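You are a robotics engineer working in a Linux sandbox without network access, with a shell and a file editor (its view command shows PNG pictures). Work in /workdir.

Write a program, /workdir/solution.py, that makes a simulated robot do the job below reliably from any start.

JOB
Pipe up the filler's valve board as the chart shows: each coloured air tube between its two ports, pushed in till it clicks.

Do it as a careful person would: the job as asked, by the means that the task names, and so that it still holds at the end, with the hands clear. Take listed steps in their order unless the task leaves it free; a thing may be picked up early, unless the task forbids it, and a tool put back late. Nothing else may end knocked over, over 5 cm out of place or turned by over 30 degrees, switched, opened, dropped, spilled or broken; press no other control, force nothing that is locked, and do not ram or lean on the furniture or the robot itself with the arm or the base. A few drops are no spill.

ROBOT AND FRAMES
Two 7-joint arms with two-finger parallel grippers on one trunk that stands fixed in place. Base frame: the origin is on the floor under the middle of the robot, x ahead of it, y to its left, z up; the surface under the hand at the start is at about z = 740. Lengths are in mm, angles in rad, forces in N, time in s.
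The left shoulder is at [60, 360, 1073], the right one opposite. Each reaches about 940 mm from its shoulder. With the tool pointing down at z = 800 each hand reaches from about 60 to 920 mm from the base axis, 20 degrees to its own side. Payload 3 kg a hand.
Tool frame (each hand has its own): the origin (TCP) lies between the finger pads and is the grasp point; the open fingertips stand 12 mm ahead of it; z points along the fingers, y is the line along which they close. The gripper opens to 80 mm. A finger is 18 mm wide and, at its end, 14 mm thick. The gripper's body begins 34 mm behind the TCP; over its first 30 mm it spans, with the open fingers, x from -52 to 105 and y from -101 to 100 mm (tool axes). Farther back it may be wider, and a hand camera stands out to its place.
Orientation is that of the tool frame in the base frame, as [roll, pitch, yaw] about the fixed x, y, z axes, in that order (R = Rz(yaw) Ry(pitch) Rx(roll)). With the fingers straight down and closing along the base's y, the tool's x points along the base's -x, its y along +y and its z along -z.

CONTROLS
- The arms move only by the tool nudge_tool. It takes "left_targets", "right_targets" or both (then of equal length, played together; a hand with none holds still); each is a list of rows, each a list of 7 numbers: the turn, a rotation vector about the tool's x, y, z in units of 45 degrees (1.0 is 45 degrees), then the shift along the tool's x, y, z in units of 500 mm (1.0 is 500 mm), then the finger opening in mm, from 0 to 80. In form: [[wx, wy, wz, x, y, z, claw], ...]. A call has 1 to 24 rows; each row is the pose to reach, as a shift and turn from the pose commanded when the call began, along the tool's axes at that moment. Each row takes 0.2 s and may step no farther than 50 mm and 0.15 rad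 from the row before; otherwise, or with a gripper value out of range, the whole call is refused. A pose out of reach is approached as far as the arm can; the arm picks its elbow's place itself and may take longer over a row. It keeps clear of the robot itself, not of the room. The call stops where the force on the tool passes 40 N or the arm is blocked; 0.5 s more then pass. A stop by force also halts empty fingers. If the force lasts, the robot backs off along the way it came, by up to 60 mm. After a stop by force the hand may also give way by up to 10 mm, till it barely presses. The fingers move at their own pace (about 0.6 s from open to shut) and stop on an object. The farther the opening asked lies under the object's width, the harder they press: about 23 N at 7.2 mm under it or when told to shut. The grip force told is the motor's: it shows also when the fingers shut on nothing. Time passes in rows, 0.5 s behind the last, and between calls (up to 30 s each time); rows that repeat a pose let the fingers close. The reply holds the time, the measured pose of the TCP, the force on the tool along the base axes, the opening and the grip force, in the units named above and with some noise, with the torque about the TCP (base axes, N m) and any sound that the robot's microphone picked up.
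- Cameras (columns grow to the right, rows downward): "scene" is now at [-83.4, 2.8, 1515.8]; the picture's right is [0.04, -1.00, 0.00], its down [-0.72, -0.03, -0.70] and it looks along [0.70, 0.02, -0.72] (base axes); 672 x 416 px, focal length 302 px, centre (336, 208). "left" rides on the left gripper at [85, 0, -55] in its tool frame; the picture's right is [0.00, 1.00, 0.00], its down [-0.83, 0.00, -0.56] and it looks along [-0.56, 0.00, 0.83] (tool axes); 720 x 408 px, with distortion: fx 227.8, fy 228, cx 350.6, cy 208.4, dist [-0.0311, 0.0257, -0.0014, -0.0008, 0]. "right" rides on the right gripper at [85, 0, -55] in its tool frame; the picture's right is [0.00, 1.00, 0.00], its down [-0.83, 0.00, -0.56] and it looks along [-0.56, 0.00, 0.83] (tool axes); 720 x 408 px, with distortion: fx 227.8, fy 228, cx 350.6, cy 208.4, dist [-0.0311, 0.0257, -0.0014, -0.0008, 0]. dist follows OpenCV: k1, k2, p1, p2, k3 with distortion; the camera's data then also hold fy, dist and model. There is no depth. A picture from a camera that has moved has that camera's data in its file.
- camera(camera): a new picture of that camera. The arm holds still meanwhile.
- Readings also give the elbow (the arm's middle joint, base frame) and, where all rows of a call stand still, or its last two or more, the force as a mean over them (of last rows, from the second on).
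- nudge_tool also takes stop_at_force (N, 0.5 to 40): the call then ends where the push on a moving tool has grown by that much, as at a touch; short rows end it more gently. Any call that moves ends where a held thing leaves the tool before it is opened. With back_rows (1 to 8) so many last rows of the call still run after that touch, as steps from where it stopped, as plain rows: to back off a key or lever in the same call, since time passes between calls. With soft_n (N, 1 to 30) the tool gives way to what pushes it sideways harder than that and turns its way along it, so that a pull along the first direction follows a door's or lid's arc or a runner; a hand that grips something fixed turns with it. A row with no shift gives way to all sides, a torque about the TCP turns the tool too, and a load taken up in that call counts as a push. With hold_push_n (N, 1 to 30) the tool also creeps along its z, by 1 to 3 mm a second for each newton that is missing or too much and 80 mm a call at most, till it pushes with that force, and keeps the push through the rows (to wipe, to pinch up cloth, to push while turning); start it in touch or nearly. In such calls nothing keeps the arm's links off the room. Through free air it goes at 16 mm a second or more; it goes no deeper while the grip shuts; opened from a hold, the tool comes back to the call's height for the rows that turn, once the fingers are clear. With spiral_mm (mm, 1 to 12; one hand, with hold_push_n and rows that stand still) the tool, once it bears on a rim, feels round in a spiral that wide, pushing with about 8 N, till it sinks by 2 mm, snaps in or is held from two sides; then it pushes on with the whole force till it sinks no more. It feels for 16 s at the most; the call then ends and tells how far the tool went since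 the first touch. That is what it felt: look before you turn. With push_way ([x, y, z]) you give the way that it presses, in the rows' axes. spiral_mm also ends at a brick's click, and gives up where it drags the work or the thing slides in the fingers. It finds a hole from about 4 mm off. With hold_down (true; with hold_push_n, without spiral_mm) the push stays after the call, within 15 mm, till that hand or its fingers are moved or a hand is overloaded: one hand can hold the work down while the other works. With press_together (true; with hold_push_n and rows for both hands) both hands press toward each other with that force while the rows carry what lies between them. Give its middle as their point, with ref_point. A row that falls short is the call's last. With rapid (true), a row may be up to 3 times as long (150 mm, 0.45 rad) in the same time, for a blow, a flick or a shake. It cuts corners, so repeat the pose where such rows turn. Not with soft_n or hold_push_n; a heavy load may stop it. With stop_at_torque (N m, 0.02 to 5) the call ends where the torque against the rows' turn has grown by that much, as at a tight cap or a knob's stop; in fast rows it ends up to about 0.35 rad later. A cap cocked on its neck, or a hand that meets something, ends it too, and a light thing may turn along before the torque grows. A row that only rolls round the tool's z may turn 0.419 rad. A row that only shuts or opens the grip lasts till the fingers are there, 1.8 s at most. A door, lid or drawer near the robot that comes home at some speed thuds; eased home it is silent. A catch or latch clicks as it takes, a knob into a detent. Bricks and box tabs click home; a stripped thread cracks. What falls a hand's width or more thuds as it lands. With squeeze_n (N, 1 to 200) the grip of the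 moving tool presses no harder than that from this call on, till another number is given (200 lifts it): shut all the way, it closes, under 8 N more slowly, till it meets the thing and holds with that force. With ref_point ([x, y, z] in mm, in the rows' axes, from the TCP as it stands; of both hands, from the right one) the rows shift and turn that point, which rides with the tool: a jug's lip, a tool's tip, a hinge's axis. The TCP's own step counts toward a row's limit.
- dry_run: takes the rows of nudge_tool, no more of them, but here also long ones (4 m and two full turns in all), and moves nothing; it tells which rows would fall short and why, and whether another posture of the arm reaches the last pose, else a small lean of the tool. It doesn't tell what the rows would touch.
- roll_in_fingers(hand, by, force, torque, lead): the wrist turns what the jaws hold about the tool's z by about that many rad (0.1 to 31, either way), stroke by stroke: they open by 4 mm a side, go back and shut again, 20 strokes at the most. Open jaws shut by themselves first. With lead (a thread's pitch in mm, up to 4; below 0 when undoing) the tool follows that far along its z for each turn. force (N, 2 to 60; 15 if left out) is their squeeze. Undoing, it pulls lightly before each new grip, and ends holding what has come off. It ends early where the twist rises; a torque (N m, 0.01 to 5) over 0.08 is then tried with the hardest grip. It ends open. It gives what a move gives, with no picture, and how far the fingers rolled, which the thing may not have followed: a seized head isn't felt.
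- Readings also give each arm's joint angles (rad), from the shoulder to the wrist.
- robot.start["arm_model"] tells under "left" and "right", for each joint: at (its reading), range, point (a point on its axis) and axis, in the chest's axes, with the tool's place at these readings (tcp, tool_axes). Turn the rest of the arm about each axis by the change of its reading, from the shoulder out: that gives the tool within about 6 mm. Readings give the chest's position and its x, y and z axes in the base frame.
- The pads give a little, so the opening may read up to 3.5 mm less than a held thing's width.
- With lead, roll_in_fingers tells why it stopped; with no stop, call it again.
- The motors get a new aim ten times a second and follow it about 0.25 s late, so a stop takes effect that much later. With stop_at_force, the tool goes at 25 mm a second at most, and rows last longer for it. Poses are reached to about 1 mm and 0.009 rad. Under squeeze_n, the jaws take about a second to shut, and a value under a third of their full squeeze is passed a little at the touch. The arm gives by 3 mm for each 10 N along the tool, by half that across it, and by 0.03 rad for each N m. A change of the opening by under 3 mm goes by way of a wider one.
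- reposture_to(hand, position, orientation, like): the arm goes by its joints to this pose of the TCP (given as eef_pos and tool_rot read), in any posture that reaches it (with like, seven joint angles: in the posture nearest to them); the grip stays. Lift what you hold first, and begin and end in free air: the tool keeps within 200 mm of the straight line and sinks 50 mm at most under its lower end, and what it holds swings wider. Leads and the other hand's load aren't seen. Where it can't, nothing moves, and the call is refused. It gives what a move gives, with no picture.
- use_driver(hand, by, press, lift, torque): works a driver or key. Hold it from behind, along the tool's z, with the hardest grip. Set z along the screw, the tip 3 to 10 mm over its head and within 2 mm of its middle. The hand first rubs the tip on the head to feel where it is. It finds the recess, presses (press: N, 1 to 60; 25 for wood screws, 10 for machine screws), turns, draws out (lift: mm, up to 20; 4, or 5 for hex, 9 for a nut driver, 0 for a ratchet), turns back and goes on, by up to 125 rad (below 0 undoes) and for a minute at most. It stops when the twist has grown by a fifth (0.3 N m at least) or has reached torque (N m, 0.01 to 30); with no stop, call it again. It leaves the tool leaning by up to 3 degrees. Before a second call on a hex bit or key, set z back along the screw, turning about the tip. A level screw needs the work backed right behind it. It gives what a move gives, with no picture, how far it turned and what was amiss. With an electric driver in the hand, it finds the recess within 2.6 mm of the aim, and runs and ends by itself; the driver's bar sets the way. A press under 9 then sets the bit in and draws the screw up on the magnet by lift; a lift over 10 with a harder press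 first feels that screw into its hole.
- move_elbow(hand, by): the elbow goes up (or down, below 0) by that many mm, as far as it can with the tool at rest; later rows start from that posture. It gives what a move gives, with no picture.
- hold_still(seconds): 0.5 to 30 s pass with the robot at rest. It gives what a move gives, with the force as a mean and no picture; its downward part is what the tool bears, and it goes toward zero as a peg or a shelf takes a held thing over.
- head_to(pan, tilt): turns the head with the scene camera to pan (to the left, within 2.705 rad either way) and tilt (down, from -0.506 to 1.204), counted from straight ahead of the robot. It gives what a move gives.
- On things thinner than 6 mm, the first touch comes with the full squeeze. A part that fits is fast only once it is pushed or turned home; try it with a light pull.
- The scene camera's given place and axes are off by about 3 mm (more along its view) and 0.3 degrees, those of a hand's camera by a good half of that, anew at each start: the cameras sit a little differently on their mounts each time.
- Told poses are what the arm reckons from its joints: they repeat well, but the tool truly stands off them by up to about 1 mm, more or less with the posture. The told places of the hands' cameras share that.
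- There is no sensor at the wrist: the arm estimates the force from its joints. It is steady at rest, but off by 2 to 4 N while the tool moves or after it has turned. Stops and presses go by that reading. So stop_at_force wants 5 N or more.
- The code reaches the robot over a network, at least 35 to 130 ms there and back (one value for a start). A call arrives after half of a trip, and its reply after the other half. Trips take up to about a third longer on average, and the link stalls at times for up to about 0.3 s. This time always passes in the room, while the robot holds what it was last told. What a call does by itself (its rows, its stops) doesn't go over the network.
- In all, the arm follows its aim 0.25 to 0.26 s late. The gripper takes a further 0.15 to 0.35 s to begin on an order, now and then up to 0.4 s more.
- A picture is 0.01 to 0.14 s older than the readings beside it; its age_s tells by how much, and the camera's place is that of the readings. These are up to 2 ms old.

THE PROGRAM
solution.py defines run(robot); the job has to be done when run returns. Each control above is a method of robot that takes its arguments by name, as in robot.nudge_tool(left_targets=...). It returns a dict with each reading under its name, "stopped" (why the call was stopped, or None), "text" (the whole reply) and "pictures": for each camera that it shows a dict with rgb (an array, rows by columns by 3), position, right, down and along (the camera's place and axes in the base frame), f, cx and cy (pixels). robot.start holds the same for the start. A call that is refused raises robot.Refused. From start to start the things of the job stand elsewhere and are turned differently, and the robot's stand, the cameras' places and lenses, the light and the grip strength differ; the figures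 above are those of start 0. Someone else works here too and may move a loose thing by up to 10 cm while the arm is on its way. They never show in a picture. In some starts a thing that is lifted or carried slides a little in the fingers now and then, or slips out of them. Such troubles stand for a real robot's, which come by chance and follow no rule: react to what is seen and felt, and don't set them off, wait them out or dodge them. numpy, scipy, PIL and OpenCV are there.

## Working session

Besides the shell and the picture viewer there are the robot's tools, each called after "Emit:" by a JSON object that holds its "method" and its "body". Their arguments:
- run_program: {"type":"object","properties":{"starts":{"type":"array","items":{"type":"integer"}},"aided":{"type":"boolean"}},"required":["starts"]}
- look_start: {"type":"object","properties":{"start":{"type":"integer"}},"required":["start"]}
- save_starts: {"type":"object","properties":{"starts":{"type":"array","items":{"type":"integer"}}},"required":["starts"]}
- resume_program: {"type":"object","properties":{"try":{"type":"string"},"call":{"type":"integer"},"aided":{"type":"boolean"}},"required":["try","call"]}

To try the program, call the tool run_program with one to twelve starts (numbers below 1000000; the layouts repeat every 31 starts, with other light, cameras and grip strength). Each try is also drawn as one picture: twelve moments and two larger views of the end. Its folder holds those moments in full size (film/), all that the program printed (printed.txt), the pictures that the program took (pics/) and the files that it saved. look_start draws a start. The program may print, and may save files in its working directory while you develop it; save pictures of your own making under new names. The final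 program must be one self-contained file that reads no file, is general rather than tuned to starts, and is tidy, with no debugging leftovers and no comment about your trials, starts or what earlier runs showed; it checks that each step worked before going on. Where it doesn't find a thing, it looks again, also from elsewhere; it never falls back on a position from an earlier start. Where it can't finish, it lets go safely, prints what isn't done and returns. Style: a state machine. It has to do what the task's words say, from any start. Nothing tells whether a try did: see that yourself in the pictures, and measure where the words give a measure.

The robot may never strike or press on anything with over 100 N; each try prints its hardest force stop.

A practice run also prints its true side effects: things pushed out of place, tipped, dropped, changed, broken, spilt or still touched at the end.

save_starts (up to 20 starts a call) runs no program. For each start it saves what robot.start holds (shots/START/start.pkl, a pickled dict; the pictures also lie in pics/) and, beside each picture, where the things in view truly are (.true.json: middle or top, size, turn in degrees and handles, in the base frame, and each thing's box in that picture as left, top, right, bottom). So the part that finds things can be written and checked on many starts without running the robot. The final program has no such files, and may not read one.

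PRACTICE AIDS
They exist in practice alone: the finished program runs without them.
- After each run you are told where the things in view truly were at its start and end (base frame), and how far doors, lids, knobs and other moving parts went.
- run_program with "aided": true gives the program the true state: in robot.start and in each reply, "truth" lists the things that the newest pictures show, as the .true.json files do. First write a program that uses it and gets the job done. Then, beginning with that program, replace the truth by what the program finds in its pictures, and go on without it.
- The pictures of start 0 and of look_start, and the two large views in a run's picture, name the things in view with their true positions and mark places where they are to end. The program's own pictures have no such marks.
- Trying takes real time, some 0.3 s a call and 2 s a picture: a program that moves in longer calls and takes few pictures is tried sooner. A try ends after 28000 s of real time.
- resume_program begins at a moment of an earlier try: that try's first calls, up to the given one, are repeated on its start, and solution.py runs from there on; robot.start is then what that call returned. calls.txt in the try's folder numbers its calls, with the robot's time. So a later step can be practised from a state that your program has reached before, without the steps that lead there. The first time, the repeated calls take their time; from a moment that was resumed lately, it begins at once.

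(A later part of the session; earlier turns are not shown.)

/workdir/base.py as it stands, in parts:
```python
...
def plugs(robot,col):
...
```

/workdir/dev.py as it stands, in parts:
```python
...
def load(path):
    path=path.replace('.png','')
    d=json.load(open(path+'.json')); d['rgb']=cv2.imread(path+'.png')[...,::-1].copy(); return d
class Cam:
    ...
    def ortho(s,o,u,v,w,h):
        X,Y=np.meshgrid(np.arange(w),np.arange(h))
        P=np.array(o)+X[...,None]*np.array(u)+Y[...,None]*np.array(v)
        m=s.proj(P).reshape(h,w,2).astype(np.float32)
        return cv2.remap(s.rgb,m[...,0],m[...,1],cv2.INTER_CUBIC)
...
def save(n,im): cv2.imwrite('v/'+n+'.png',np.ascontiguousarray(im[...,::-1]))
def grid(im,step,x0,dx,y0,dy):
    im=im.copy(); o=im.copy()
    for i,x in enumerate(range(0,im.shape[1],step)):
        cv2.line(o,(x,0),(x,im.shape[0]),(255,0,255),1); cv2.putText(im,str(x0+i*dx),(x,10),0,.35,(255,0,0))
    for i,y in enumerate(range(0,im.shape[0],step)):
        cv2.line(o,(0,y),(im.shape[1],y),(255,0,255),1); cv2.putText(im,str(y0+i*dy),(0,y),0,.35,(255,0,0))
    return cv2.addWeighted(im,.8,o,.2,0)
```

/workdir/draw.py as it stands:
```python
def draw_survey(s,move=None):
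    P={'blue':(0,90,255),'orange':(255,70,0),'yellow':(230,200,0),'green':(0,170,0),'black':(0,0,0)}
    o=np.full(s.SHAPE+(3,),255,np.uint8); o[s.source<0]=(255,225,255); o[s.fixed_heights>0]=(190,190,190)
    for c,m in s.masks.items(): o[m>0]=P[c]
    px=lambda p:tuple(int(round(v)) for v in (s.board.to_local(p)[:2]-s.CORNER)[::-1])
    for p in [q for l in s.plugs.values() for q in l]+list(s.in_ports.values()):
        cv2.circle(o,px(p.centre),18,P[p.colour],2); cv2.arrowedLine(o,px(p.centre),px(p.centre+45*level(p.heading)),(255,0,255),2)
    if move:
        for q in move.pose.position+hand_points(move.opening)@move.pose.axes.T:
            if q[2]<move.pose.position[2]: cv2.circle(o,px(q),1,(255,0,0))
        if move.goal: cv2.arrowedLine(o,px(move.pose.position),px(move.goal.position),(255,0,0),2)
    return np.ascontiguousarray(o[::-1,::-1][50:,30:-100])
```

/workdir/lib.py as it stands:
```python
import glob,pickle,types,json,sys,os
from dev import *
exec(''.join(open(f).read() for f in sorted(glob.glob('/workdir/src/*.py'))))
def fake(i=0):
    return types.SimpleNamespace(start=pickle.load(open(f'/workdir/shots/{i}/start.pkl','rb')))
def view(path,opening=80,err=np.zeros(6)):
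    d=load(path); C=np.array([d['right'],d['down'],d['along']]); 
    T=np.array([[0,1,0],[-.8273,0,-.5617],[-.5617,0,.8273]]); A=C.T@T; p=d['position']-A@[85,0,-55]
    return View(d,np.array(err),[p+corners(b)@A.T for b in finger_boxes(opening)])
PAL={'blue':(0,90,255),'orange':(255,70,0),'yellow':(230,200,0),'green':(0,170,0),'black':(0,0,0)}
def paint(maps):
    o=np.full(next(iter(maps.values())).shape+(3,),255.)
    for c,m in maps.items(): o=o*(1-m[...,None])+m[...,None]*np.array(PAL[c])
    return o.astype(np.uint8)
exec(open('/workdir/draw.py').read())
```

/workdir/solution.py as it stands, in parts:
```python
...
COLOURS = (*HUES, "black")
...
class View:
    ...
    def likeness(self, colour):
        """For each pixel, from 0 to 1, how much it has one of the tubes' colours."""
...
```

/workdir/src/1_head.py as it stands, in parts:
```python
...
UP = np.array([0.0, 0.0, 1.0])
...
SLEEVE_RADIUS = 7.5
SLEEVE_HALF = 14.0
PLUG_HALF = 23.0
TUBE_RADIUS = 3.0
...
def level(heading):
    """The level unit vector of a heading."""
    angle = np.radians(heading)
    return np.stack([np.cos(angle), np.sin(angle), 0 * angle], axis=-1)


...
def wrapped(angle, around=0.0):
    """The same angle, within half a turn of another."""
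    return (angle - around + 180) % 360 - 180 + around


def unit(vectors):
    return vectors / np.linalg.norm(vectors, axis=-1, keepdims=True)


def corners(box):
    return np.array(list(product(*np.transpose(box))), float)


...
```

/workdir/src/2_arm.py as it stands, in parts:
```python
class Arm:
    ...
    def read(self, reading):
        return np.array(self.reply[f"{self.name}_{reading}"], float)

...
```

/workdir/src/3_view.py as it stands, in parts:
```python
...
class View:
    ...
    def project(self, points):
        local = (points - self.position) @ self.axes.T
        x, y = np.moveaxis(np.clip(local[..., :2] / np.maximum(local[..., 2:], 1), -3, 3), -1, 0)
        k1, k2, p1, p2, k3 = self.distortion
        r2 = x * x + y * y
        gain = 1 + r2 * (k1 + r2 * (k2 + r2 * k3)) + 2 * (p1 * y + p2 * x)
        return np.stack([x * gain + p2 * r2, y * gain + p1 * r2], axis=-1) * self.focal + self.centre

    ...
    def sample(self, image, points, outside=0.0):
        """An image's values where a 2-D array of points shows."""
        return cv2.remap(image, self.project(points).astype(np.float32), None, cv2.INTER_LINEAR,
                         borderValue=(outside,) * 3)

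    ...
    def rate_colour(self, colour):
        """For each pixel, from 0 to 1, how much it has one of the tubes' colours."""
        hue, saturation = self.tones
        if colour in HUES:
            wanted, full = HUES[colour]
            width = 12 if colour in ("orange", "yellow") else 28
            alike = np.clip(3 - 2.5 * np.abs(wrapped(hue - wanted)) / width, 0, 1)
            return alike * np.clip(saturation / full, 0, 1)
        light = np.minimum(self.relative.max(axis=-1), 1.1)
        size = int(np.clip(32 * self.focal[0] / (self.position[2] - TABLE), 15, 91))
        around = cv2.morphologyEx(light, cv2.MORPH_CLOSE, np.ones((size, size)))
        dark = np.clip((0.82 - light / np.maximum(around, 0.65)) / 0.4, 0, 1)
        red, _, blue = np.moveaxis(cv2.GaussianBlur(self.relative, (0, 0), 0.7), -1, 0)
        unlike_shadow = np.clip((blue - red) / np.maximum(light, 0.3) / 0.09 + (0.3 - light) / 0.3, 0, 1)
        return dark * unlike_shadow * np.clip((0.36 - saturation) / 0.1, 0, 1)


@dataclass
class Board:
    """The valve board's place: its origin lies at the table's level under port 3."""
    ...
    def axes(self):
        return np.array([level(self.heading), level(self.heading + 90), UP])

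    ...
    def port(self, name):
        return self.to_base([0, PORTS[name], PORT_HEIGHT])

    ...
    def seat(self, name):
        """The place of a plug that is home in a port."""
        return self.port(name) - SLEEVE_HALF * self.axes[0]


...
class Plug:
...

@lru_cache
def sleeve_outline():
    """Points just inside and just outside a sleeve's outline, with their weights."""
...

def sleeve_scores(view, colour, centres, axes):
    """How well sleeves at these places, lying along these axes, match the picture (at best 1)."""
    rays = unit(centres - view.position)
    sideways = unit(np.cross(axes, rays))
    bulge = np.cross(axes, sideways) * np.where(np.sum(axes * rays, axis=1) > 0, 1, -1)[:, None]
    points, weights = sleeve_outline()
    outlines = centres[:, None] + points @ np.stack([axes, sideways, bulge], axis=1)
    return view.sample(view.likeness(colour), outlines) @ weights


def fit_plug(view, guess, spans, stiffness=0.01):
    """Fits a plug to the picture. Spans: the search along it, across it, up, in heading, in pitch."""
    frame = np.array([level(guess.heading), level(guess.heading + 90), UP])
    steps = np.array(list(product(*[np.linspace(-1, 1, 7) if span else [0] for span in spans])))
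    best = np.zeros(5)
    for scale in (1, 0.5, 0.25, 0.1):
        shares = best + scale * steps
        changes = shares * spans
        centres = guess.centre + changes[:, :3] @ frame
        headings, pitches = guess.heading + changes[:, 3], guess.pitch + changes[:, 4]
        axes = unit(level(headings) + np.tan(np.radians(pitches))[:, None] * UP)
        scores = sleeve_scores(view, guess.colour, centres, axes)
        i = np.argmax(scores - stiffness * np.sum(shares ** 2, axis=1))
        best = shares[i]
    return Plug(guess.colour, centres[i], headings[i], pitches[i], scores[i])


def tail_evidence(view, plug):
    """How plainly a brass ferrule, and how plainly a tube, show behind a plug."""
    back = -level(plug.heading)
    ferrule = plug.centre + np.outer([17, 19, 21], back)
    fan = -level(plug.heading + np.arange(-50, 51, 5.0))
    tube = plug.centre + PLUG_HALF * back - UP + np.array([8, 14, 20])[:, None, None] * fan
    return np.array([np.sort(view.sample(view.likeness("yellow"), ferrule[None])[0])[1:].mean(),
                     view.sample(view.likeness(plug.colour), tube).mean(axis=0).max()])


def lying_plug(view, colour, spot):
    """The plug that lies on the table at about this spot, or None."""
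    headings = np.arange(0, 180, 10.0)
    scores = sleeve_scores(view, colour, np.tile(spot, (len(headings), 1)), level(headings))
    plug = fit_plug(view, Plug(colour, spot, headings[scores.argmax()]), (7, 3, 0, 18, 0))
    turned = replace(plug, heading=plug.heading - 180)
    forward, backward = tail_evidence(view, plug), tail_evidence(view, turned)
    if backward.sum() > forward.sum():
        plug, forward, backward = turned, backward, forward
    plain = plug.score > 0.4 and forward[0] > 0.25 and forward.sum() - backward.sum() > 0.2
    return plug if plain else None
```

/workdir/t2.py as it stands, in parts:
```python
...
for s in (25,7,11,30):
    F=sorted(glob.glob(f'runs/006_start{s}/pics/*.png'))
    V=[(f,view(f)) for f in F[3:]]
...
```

View /workdir/v/a.png

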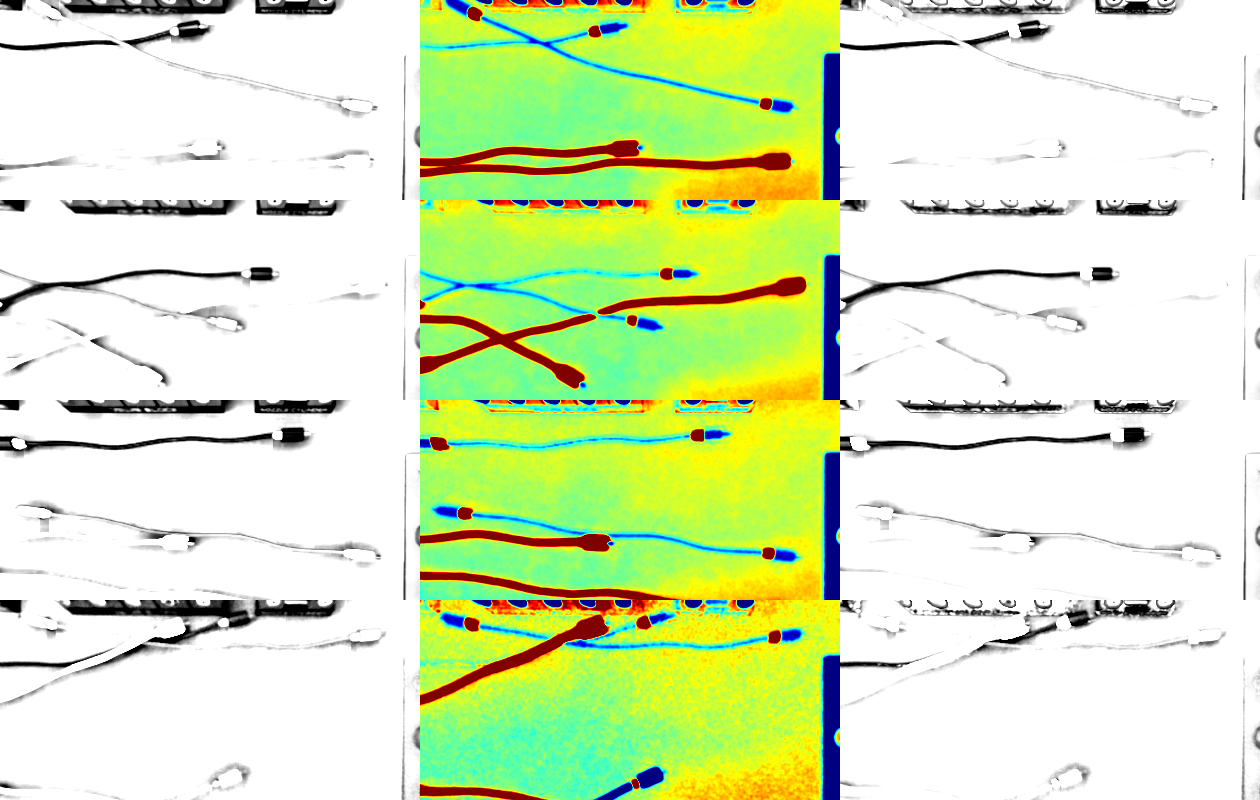

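```bash
cd /workdir && python3 - <<'E'
import re
s=open('src/3_view.py').read()
a=s.index("        dark = np.clip((0.82")
b=s.index("@dataclass\nclass Board")
s=s[:a]+'''        dark = ramp(light / np.maximum(around, 0.65), 0.84, 0.44)
        red, green, blue = np.moveaxis(cv2.GaussianBlur(self.relative, (0, 0), 0.7), -1, 0)
        cooler_than_shadow = ramp((blue - red) / np.maximum(light, 0.35), -0.08, -0.02)
        neutral = ramp((green - red) / np.maximum(light, 0.35), 0.2, 0.1)
        return dark * cooler_than_shadow * neutral * ramp(saturation, 0.36, 0.26)


'''+s[b:]
open('src/3_view.py','w').write(s)
s=open('src/1_head.py').read()
s=s.replace('''def corners(box):''','''def ramp(values, zero, one):
    """A step that rises evenly from 0 at one value to 1 at another."""
    return np.clip((values - zero) / (one - zero), 0, 1)


def corners(box):''')
open('src/1_head.py','w').write(s)
E
ls shots/25 shots/25/pics; head -c 1500 shots/25/pics/000_scene.true.json; cat runs/006_start25/printed.txt | tail -5
```

```text
shots/25:
pics
start.pkl

shots/25/pics:
000_left.json
000_left.png
000_left.true.json
000_right.json
000_right.png
000_right.true.json
000_scene.json
000_scene.png
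000_scene.true.json
{"time_s": 0.0, "things": [{"name": "blue air tube", "centre": [483.0, -27.0, 743.0], "corners": [[485.0, 183.0, 747.0], [484.0, -237.0, 747.0], [484.0, -237.0, 747.0], [485.0, 183.0, 747.0]], "top_z": 747.0, "box": [268, 239, 385, 249]}, {"name": "blue plug", "centre": [485.0, 204.0, 747.0], "size": [15.0, 15.0, 46.0], "yaw": 179.0, "tilt": 90, "foot_top_z": [739.0, 756.0], "box": [255, 246, 268, 251]}, {"name": "blue plug", "centre": [483.0, -257.0, 747.0], "size": [15.0, 15.0, 46.0], "yaw": 0.0, "tilt": 90, "foot_top_z": [739.0, 756.0], "box": [385, 237, 398, 241]}, {"name": "orange air tube", "centre": [575.0, -69.0, 743.0], "corners": [[565.0, 141.0, 747.0], [582.0, -279.0, 747.0], [582.0, -279.0, 747.0], [565.0, 141.0, 747.0]], "top_z": 747.0, "box": [281, 218, 391, 230]}, {"name": "orange plug", "centre": [565.0, 161.0, 747.0], "size": [15.0, 15.0, 46.0], "yaw": 3.0, "tilt": 90, "foot_top_z": [739.0, 756.0], "box": [269, 228, 281, 232]}, {"name": "orange plug", "centre": [583.0, -300.0, 747.0], "size": [15.0, 15.0, 46.0], "yaw": -178.0, "tilt": 90, "foot_top_z": [739.0, 756.0], "box": [390, 216, 402, 220]}, {"name": "yellow air tube", "centre": [586.0, 72.0, 744.0], "corners": [[573.0, 242.0, 747.0], [596.0, -97.0, 747.0], [596.0, -97.0, 747.0], [573.0, 242.0, 747.0]], "top_z": 747.0, "box": [254, 218, 343, 230]}, {"name": "yellow plug", "centre": [572.0, 263.0, 747.0], "size": [15.0, 15.0, 46.0], "yaw": 5.0, "tilt": 90, "foot_top_z": [739.0, 756.0], "box": [241, 228, RAB B12345 B12345 RAB the left hand cannot reach that far -200 230
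the left hand cannot reach that far -430 230
12345 45CD 45CD 12345 the right hand cannot reach that far -200 -130
the right hand cannot reach that far -430 -130
(Board(origin=array([759.15, -43.8 , 739.99]), heading=np.float64(-0.0333344889603706)), {'left': array([-0.71, -0.36, -0.05,  0.05,  0.07,  0.05]), 'right': array([ 1.58,  1.83,  1.16,  0.18, -0.01, -0.06])}) 51.7
```

```bash
cd /workdir && cat >> lib.py <<'E'
def true_plugs(s):
    out={}
    for f in glob.glob(f'/workdir/shots/{s}/pics/*.true.json'):
        for t in json.load(open(f))['things']:
            if t['name'].endswith(' plug'): out[tuple(t['centre'])]=t
    return list(out.values())
def crop_plug(v,p,img=None,size=110):
    c=v.project(p.centre); r=max(12,38*v.focal[0]/((p.centre-v.position)@v.axes[2])); k=size/2/r
    M=np.array([[k,0,size/2-k*c[0]],[0,k,size/2-k*c[1]]])
    a=cv2.warpAffine(v.rgb,M,(size,size),flags=cv2.INTER_CUBIC)
    b=cv2.warpAffine(np.dstack([np.uint8(255-255*v.likeness(p.colour))]*3),M,(size,size),flags=cv2.INTER_LINEAR)
    ax=unit(level(p.heading)+np.tan(np.radians(p.pitch))*UP)[None]
    pts,w=sleeve_probes(v,p.centre[None],ax)
    for q,ww in zip(v.project(pts)[0],w):
        cv2.circle(b,tuple(np.round(M@[*q,1]).astype(int).tolist()),0,(0,255,0) if ww>0 else (255,0,0))
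    return a,b
def tile(ims,cols):
    ims=list(ims)
    while len(ims)%cols: ims.append(ims[0]*0)
    return np.vstack([np.hstack(ims[i:i+cols]) for i in range(0,len(ims),cols)])
E
python3 - <<'E'
s=open('/workdir/src/3_view.py').read()
a=s.index("def sleeve_scores"); b=s.index("def fit_plug")
s=s[:a]+'''def sleeve_probes(view, centres, axes):
    rays = unit(centres - view.position)
    sideways = unit(np.cross(axes, rays))
    bulge = np.cross(axes, sideways) * np.where(np.sum(axes * rays, axis=1) > 0, 1, -1)[:, None]
    points, weights = sleeve_outline()
    return centres[:, None] + points @ np.stack([axes, sideways, bulge], axis=1), weights


def sleeve_scores(view, colour, centres, axes):
    """How well sleeves at these places, lying along these axes, match the picture (at best 1)."""
    points, weights = sleeve_probes(view, centres, axes)
    return view.sample(view.likeness(colour), points) @ weights


'''+s[b:]
open('/workdir/src/3_view.py','w').write(s)
E
cat > t3.py <<'E'
from lib import *
ims=[];R=[]
rng=np.random.default_rng(0)
for s in (25,7,11,30):
    F=sorted(glob.glob(f'runs/006_start{s}/pics/*.png'))
    txt=open(f'runs/006_start{s}/printed.txt').read().strip().split('\n')[-1]
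    err=eval(txt[txt.index('{'):txt.index('}')+1],{'array':np.array})
    V=[view(f,err=err[f[:-4].split('_')[-1]]) for f in F[3:]]
    V=[v for v in V if abs(v.position[2]-1023)<9]
    for t in true_plugs(s):
        c=np.array(t['centre'])+[0,0,.5]; col=t['name'].split()[0]
        ok=[v for v in V if v.sample(v.beside_hand,c[None,None]).min()>.9]
        v=min(ok,key=lambda v:np.linalg.norm(v.position-c))
        g=Plug(col,c+[*rng.normal(0,1.5,2),0],t['yaw']+90+rng.normal(0,4))
        p=fit_plug(v,g,(7,3,0,18,0)); e=p.centre-c
        R.append([e@level(p.heading),e@level(p.heading+90),wrapped(p.heading-t['yaw']-90),p.score,*tail_evidence(v,p),*tail_evidence(v,replace(p,heading=p.heading+180))])
        a,b=crop_plug(v,p,size=128)
        cv2.putText(a,'%.1f %.1f %.0f s%.2f'%tuple(R[-1][:4]),(0,10),0,.36,(0,0,0)); cv2.putText(a,'%.1f %.1f/%.1f %.1f'%tuple(R[-1][4:]),(0,122),0,.36,(0,0,0))
        ims.append(np.vstack([a,b[14:-14]]))
R=np.array(R); print(R.mean(0),R.std(0))
save('a',tile(ims,10))
E
python3 t3.py
```

```text
Traceback (most recent call last):
  File "/workdir/t3.py", line 7, in <module>
    err=eval(txt[txt.index('{'):txt.index('}')+1],{'array':np.array})
                 ~~~~~~~~~^^^^^
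ValueError: substring not found
```

View /workdir/v/a.png

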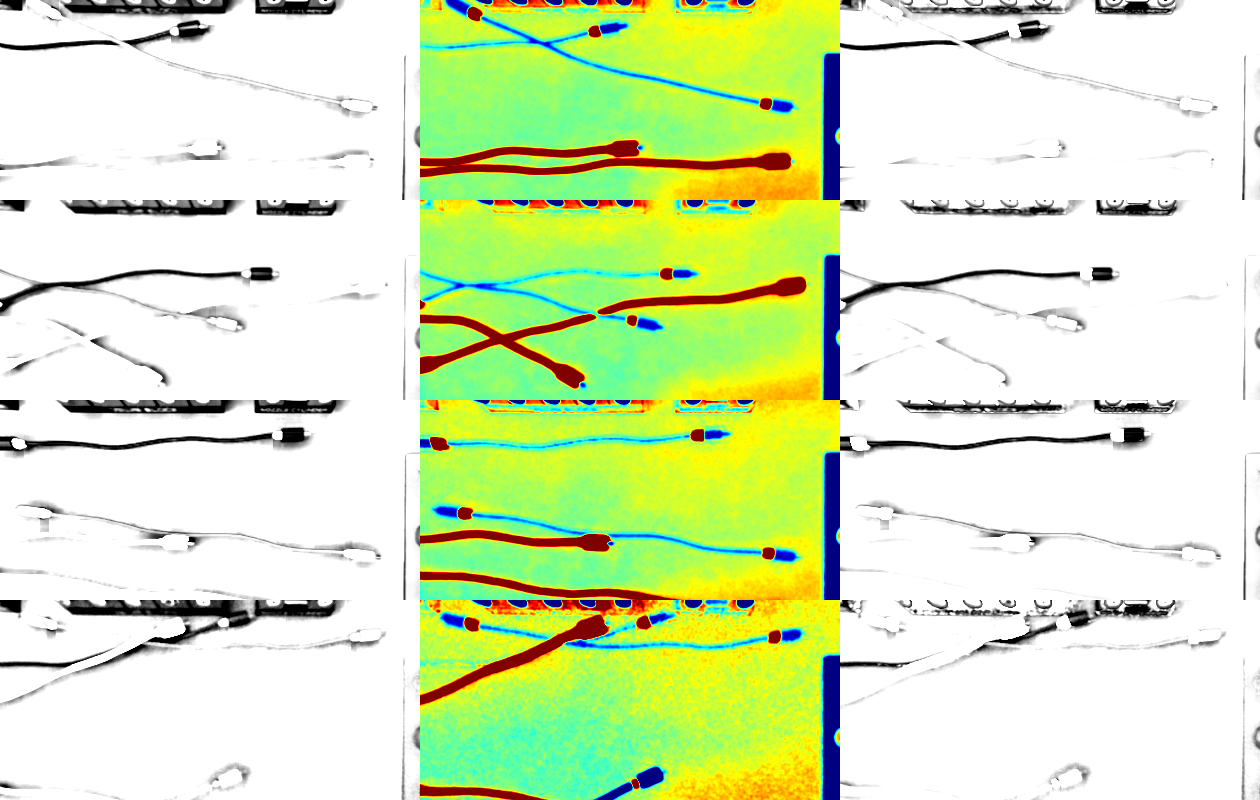

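```bash
cd /workdir && sed -i "s/^    err=eval(\(.*\))$/    err=eval(\1) if '{' in txt else {'left':np.zeros(6),'right':np.zeros(6)}/" t3.py && rm v/a.png && python3 t3.py; tail -n 3 runs/006_start30/printed.txt
```

```text
  File "solution.py", line 160, in travel
    raise Trouble(f"the {self.name} hand cannot reach that far")
<run_path>.Trouble: the right hand cannot reach that farTraceback (most recent call last):
  File "/workdir/t3.py", line 13, in <module>
    v=min(ok,key=lambda v:np.linalg.norm(v.position-c))
ValueError: min() iterable argument is empty
```

View /workdir/v/a.png

```text
The path /workdir/v/a.png does not exist. Please provide a valid path.
```

```bash
cd /workdir && sed -i "s/^        v=min(ok/        if not ok: continue\n        v=min(ok/" t3.py && python3 t3.py
```

```text
[-1.    0.1   0.71  0.48  0.25  0.41  0.34  0.48] [3.08 1.34 3.54 0.06 0.31 0.44 0.28 0.41]
```

View /workdir/v/a.png

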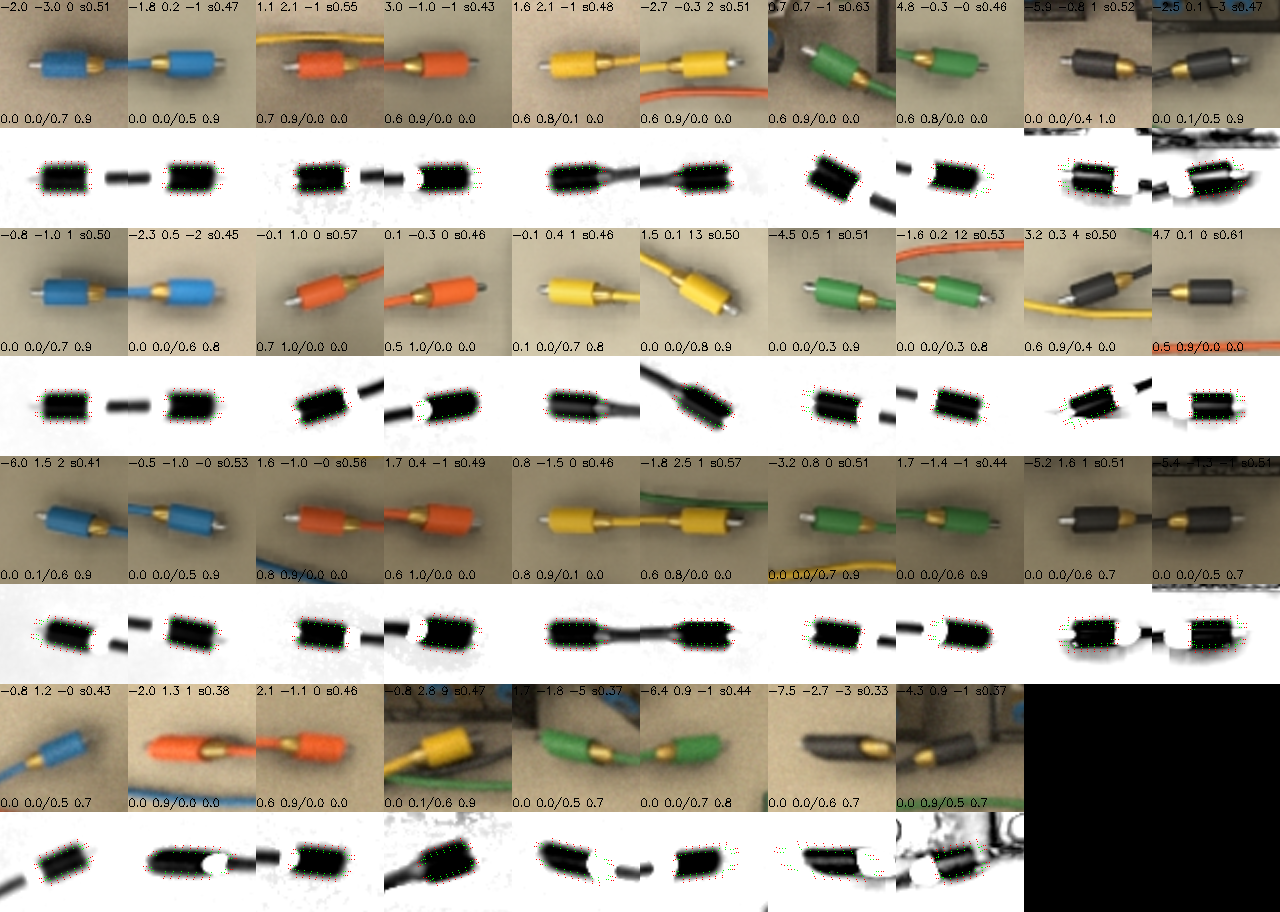

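```bash
cd /workdir && cat > t4.py <<'E'
from lib import *
ims=[]
for f in sorted(glob.glob('runs/00[345]_start0/pics/*_[lr]*.png')):
    v=view(f); 
    print(f[5:], v.position.round(), end=' | ')
    im=cv2.resize(v.rgb,None,fx=.28,fy=.28,interpolation=cv2.INTER_AREA); cv2.putText(im,f[5:8]+f[-13:-4],(0,12),0,.4,(255,0,0)); ims.append(im)
save('a',tile(ims,6))
E
python3 t4.py >/dev/null
```

```text
(no output)
```

View /workdir/v/a.png

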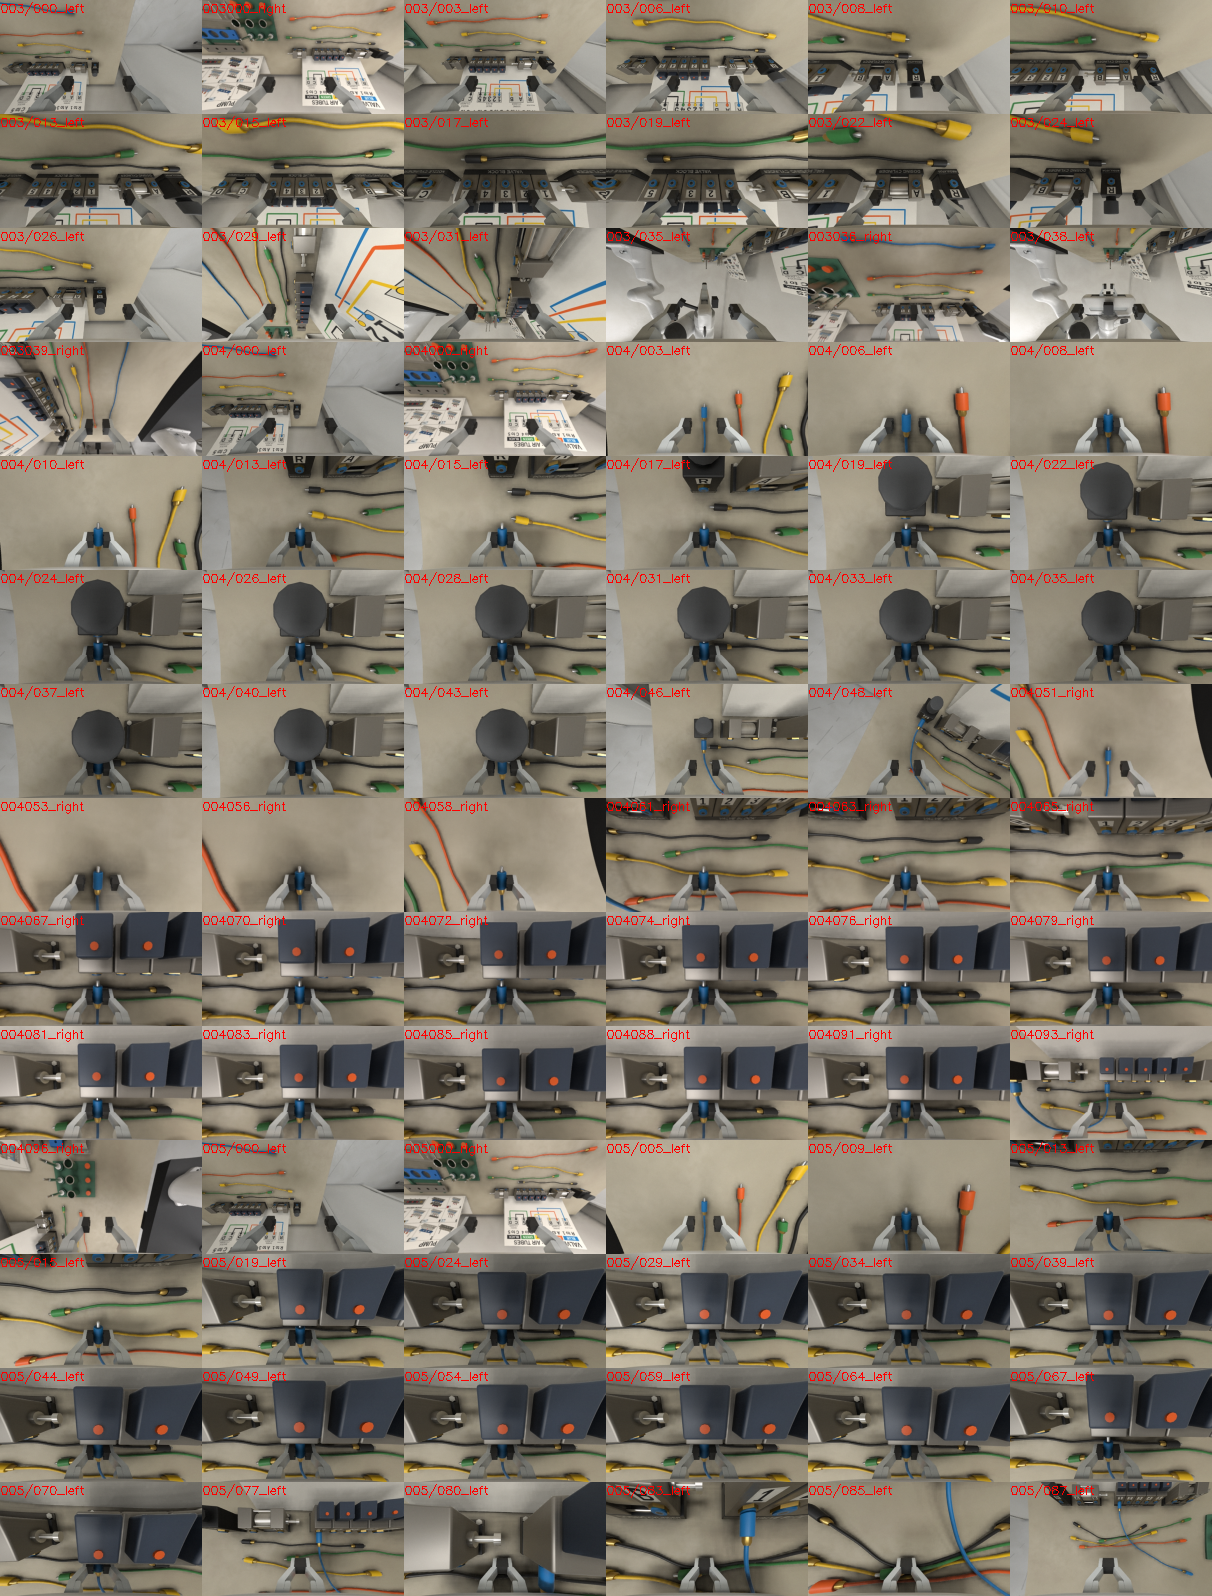

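```bash
cd /workdir && cat > t4.py <<'E'
from lib import *
ims=[]
T=true_plugs(0)
for f,col in (('004_start0/pics/006_left','orange'),('004_start0/pics/006_left','blue'),('004_start0/pics/003_left','orange'),('004_start0/pics/017_left','yellow'),('004_start0/pics/017_left','black'),('004_start0/pics/065_right','green')):
    c=Cam('runs/'+f)
    t=min((t for t in T if t['name'].startswith(col)),key=lambda t:np.linalg.norm(t['centre']-c.p))
    h=level(wrapped(t['yaw']*2)/2+90); n=np.cross(h,UP); o=np.array(t['centre'])+[0,0,.5]
    print(col,(c.p-o)@h,(c.p-o)@n,(c.p-o)[2])
    ims.append(grid(c.ortho(o-30*h-15*n,h/10,n/10,600,300),50,-30,5,-15,5))
save('a',tile(ims,2))
E
python3 t4.py
```

```text
orange 19.54012257781493 -83.03922934158267 99.5
blue 41.793739022318206 -0.11566561440250248 99.5
orange 18.94158414765907 -83.08108322582913 159.20000000000005
yellow 50.4448090082491 43.97284666838467 131.29999999999995
black 30.76866182576637 -10.118273046900171 130.29999999999995
green -82.27594272358512 33.64341315837833 130.39999999999998
```

View /workdir/v/a.png

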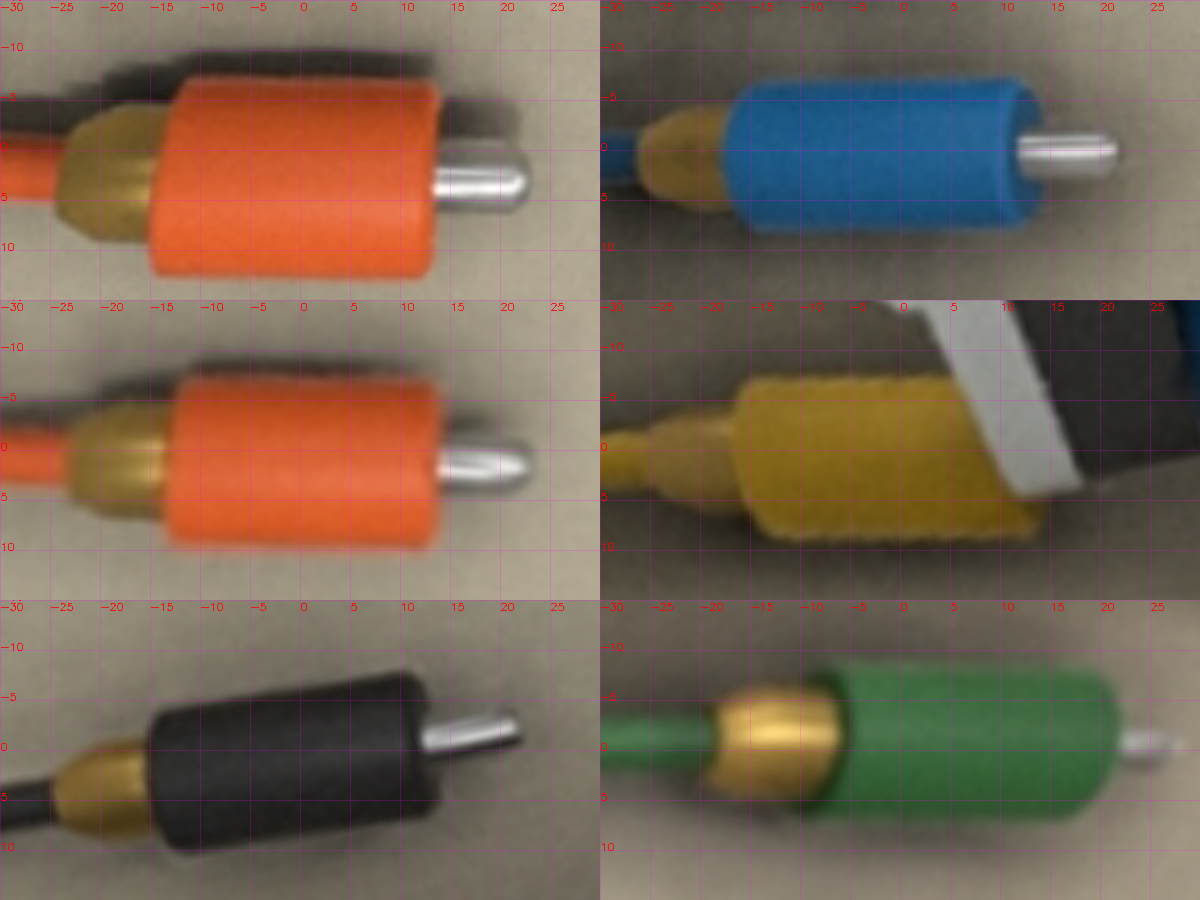

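```bash
cd /workdir && python3 - <<'E'
s=open('src/3_view.py').read()
a=s.index("@lru_cache\ndef sleeve_outline"); b=s.index("def sleeve_scores")
s=s[:a]+'''def sleeve_probes(view, centres, axes):
    """Points just inside and just outside the outlines of sleeves, with their weights."""
    rays = centres - view.position
    sideways = unit(np.cross(axes, rays))
    frames = np.stack([axes, sideways, np.cross(axes, sideways)], axis=1)
    pixel = np.clip(np.linalg.norm(rays[0]) / view.focal[0], 0.7, 1.5)
    stem_is_far = np.sum(axes * rays) > 0
    rims = {1: SLEEVE_RADIUS, -1: FERRULE_RADIUS} if stem_is_far else {1: -SLEEVE_RADIUS, -1: SLEEVE_RADIUS}
    probes = []
    for margin, inside, sign in product((1.0, 2.4), (1, -1), (1, -1)):
        shrink = inside * margin * pixel
        probes += [(along, sign * (SLEEVE_RADIUS - shrink), 0, inside * 0.6 / 28)
                   for along in np.linspace(-10, 10, 7)]
        probes += [(sign * (SLEEVE_HALF - shrink), rims[sign] * np.sin(angle),
                    rims[sign] * np.cos(angle), inside * 0.4 / 16)
                   for angle in (-0.7, -0.45, 0.45, 0.7)]
    probes = np.array(probes)
    return centres[:, None] + probes[:, :3] @ frames, probes[:, 3]


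'''+s[b:]
a=s.index("def lying_plug")
s=s[:a]+'''def lying_plug(view, colour, spot):
    """The plug that lies on the table at about this spot, or None."""
    headings = np.arange(0, 180, 10.0)
    scores = sleeve_scores(view, colour, np.tile(spot, (len(headings), 1)), level(headings))
    both_ways = [fit_plug(view, Plug(colour, spot, headings[scores.argmax()] - turn), (7, 3, 0, 18, 0))
                 for turn in (0, 180)]
    turned, plug = sorted(both_ways, key=lambda plug: tail_evidence(view, plug).sum())
    ferrule, tube = tail_evidence(view, plug)
    plain = plug.score > 0.4 and ferrule > 0.25 and ferrule + tube > tail_evidence(view, turned).sum() + 0.2
    return plug if plain else None


'''
s=s.replace("np.outer([17, 19, 21], back)","np.outer([16, 18, 20], back)")
s=s.replace("return self.port(name) - SLEEVE_HALF * self.axes[0]","return self.port(name) - (SLEEVE_HALF + 1) * self.axes[0]")
open('src/3_view.py','w').write(s)
s=open('src/1_head.py').read()
s=s.replace("SLEEVE_HALF = 14.0\n","SLEEVE_HALF = 13.0\nFERRULE_RADIUS = 5.0\n")
open('src/1_head.py','w').write(s)
s=open('t3.py').read()
s=s.replace("p=fit_plug(v,g,(7,3,0,18,0));","p=lying_plug(v,col,g.centre) or replace(g,score=-1);").replace("wrapped(p.heading-t['yaw']-90)","wrapped(2*(p.heading-t['yaw']-90))/2")
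open('t3.py','w').write(s)
E
python3 t3.py
```

```text
[0.73 0.18 0.21 0.76 0.61 0.89 0.02 0.03] [1.14 1.3  4.06 0.07 0.11 0.06 0.08 0.13]
```

View /workdir/v/a.png

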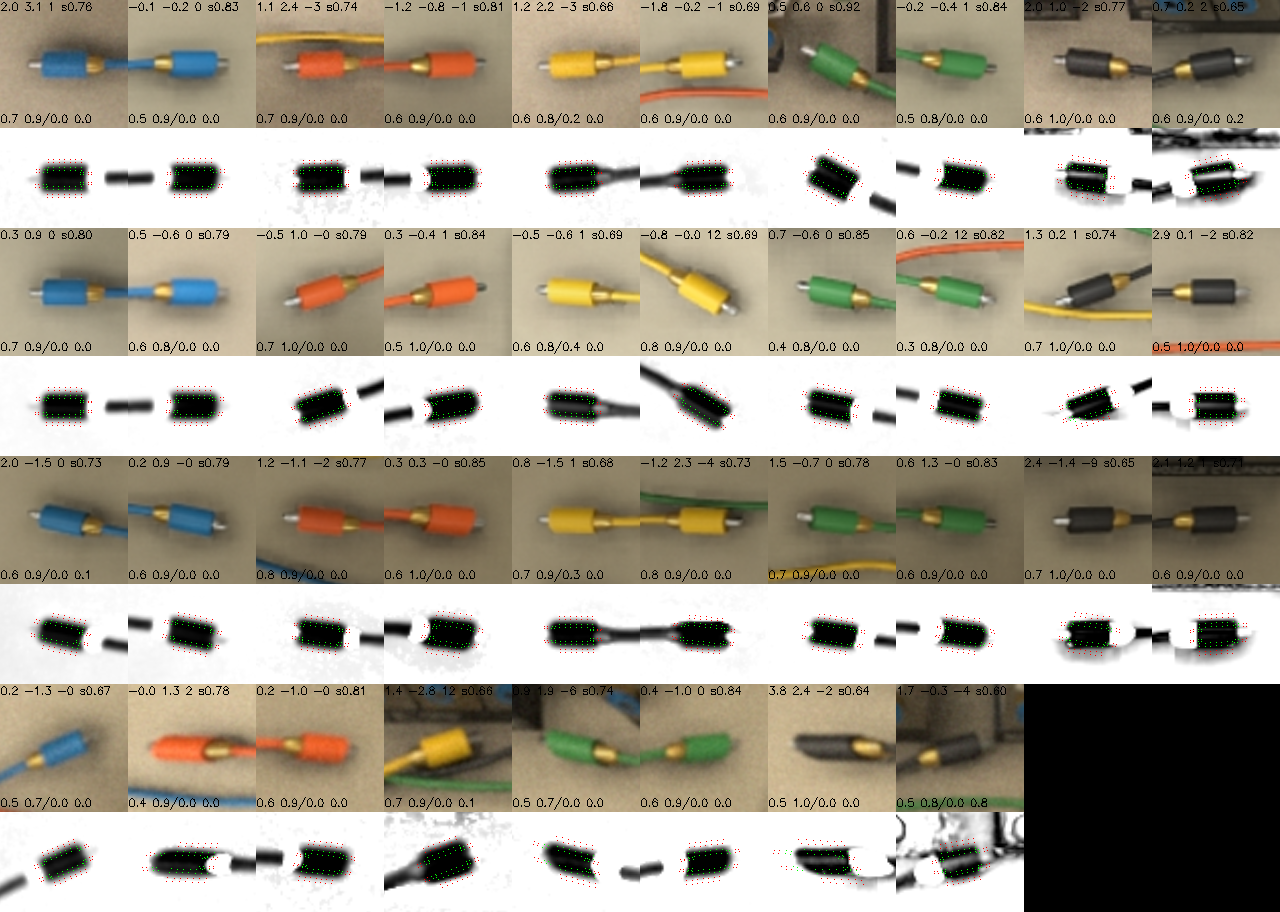

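```bash
cd /workdir && cat > hook.py <<'E'


# ---- development hook ----
import time as _time, pickle as _pickle
np.set_printoptions(precision=1,suppress=True,linewidth=200)
_L=open('log.txt','w'); _S={'n':0,'clock':0,'truth':[]}
def _log(*a):
    print('[%d %.0f]'%(_S['n'],_S['clock']),*a,file=_L,flush=True)
class _Robot:
    def __init__(s,r): s._r=r; s.start=r.start; s.Refused=r.Refused
    def __getattr__(s,k):
        def f(**kw):
            _S['n']+=1
            try: r=getattr(s._r,k)(**kw)
            except s.Refused as e:
                _log('  REFUSED',k,str(e)[:150]); raise
            _S['clock']=r.get('clock',_S['clock'])
            if k=='camera': _S['truth']=r.get('truth') or []
            heard=[l for l in r.get('text','').split('\n') if 'heard' in l]
            if r.get('stopped') or heard: _log('  ',k,'stopped:',str(r.get('stopped'))[:170],heard)
            return r
        return f
def _true(p):
    T=_S['truth']; T=T.get('things',[]) if isinstance(T,dict) else T
    T=[t for t in T if t['name']==p.colour+' plug']
    if not T: return ''
    t=min(T,key=lambda t:np.linalg.norm(t['centre']-p.centre))
    return 'err %s tilt %s'%((p.centre-t['centre'])@np.array([level(p.heading),level(p.heading+90),UP]).T,t.get('tilt'))
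def _pp(p): return '%s h%.0f t%.0f'%(p.position.round(),p.heading,p.tilt) if p else ''
def _wrap(name):
    old=getattr(Job,name)
    def f(self,*a,**k):
        t=_time.process_time()
        try: r=old(self,*a,**k)
        except Exception as e:
            _log(name,'EXC',repr(e)[:200],_pp(self.arm.pose),'w',self.arm.read('grip_width')); raise
        if name=='held_plug':
            A=self.arm; o=(r.centre-A.read('eef_pos'))@np.array([level(r.heading),level(r.heading+90),UP]).T
            _log('  held',o,'pitch %.1f s%.2f w%.1f'%(r.pitch,r.score,A.read('grip_width')),_true(r))
        elif name=='measure_ports': _log(name,self.board,[a.mount_error for a in self.arms])
        elif name=='study_chart': _log(name,self.chart and {k:''.join(v) for k,v in self.chart.items()})
        elif name=='choose':
            m=self.move if r.__name__ not in('finish','survey_table') else None; s=self.survey
            _log('in',''.join(s.in_ports),'clicked',len(self.clicked),'lying',''.join(str(len(s.plugs[c])) for c in COLOURS),'->',r.__name__,*((m.arm.name,m.colour,m.port,_pp(m.pose),m.opening,_pp(m.goal)) if m else ()),'cpu %.1f'%(_time.process_time()-t))
            cv2.imwrite('s%04d.png'%_S['n'],draw_survey(s,m)[...,::-1])
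            _pickle.dump(dict(board=(self.board.origin,self.board.heading),chart=self.chart,clicked=self.clicked,err=[a.mount_error for a in self.arms]),open('state.pkl','wb'))
        elif name in('push_home','finish','recover'): _log('  ',name,'done',len(self.clicked))
        return r
    f.__name__=name; setattr(Job,name,f)
for _n in [k for k,v in vars(Job).items() if callable(v) and k not in('run','__init__','possible_moves','use','hover','carry','check_grip','come_down')]: _wrap(_n)
def run(robot):
    Job(_Robot(robot)).run()
E
cat > build.sh <<'E'
#!/bin/sh
cd /workdir
if [ "$1" = final ]; then cat src/*.py > solution.py; else cat src/*.py draw.py hook.py > solution.py; fi
python3 -m py_compile solution.py
E
chmod +x build.sh; ./build.sh
```

```text
(no output)
```

Emit:
{"method": "run_program", "body": {"starts": [0], "aided": true}}

```text
start 0: the program ran to its end; ended at 2629 s after 1638 calls; force stops 10, the hardest at 40 N; side effects: none; picture: runs/007_start0/film.png
truly, at the start (base frame, mm): blue air tube middle [469.0, -11.0, 743.0]; blue plug middle [482.0, 220.0, 747.0], turned 176.0 degrees; blue plug middle [457.0, -241.0, 747.0], turned -2.0 degrees; orange air tube middle [583.0, 18.0, 743.0]; orange plug middle [569.0, 248.0, 747.0], turned 4.0 degrees; orange plug middle [597.0, -212.0, 747.0], turned -175.0 degrees; yellow air tube middle [646.0, 96.0, 744.0]; yellow plug middle [678.0, 284.0, 747.0], turned 168.0 degrees; yellow plug middle [640.0, -93.0, 747.0], turned 6.0 degrees; green air tube middle [699.0, -44.0, 744.0]; green plug middle [685.0, 156.0, 747.0], turned 9.0 degrees; green plug middle [694.0, -244.0, 747.0], turned 177.0 degrees; black air tube middle [727.0, 121.0, 744.0]; black plug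 middle [735.0, 292.0, 748.0], turned 168.0 degrees; black plug middle [723.0, -50.0, 748.0], turned 153.0 degrees; piston middle [681.0, -340.0, 802.0], turned -90.0 degrees
truly, at the end (base frame, mm): blue air tube middle [340.0, -16.0, 743.0]; blue plug middle [338.0, 214.0, 748.0], turned 163.0 degrees; blue plug middle [359.0, -246.0, 748.0], turned 59.0 degrees; orange air tube middle [348.0, 9.0, 743.0]; orange plug middle [354.0, 239.0, 748.0], turned -1.0 degrees; orange plug middle [370.0, -219.0, 748.0], turned -172.0 degrees; yellow air tube middle [360.0, 95.0, 744.0]; yellow plug middle [388.0, 283.0, 748.0], turned -12.0 degrees; yellow plug middle [359.0, -95.0, 748.0], turned 178.0 degrees; green air tube middle [563.0, 20.0, 751.0]; green plug middle [743.0, -33.0, 778.0], turned 90.0 degrees; green plug middle [393.0, 0.0, 748.0], turned 111.0 degrees; black air tube middle [429.0, -38.0, 746.0]; black plug middle [277.0, 41.0, 748.0], turned 60.0 degrees; black plug middle [580.0, -118.0, 748.0], turned -115.0 degrees; check valve middle [547.0, -460.0, 763.0], turned 90.0 degrees
pick_up: the fingers did not shut on the green plug alone
pick_up: there is no room for the hand at the green plug
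pick_up: there is no room for the hand at the green plug
pick_up: there is no room for the hand at the green plug
pick_up: there is no room for the hand at the green plug
aim: the green plug has slid in the fingers
aim: the green plug has slid in the fingers
aim: the green plug has slid in the fingers
aim: the green plug has slid in the fingers
aim: the green plug has slid in the fingers
aim: the green plug has slid in the fingers
aim: the green plug has slid in the fingers
aim: the green plug has slid in the fingers
aim: the green plug has slid in the fingers
aim: the green plug has slid in the fingers
aim: the green plug has slid in the fingers
aim: the green plug has slid in the fingers
aim: the green plug has slid in the fingers
aim: the green plug has slid in the fingers
Not done: blue into port R, blue into port 1, orange into port A, orange into port 3, yellow into port B, yellow into port 2, green into port D, black into port 5, black into port C
```

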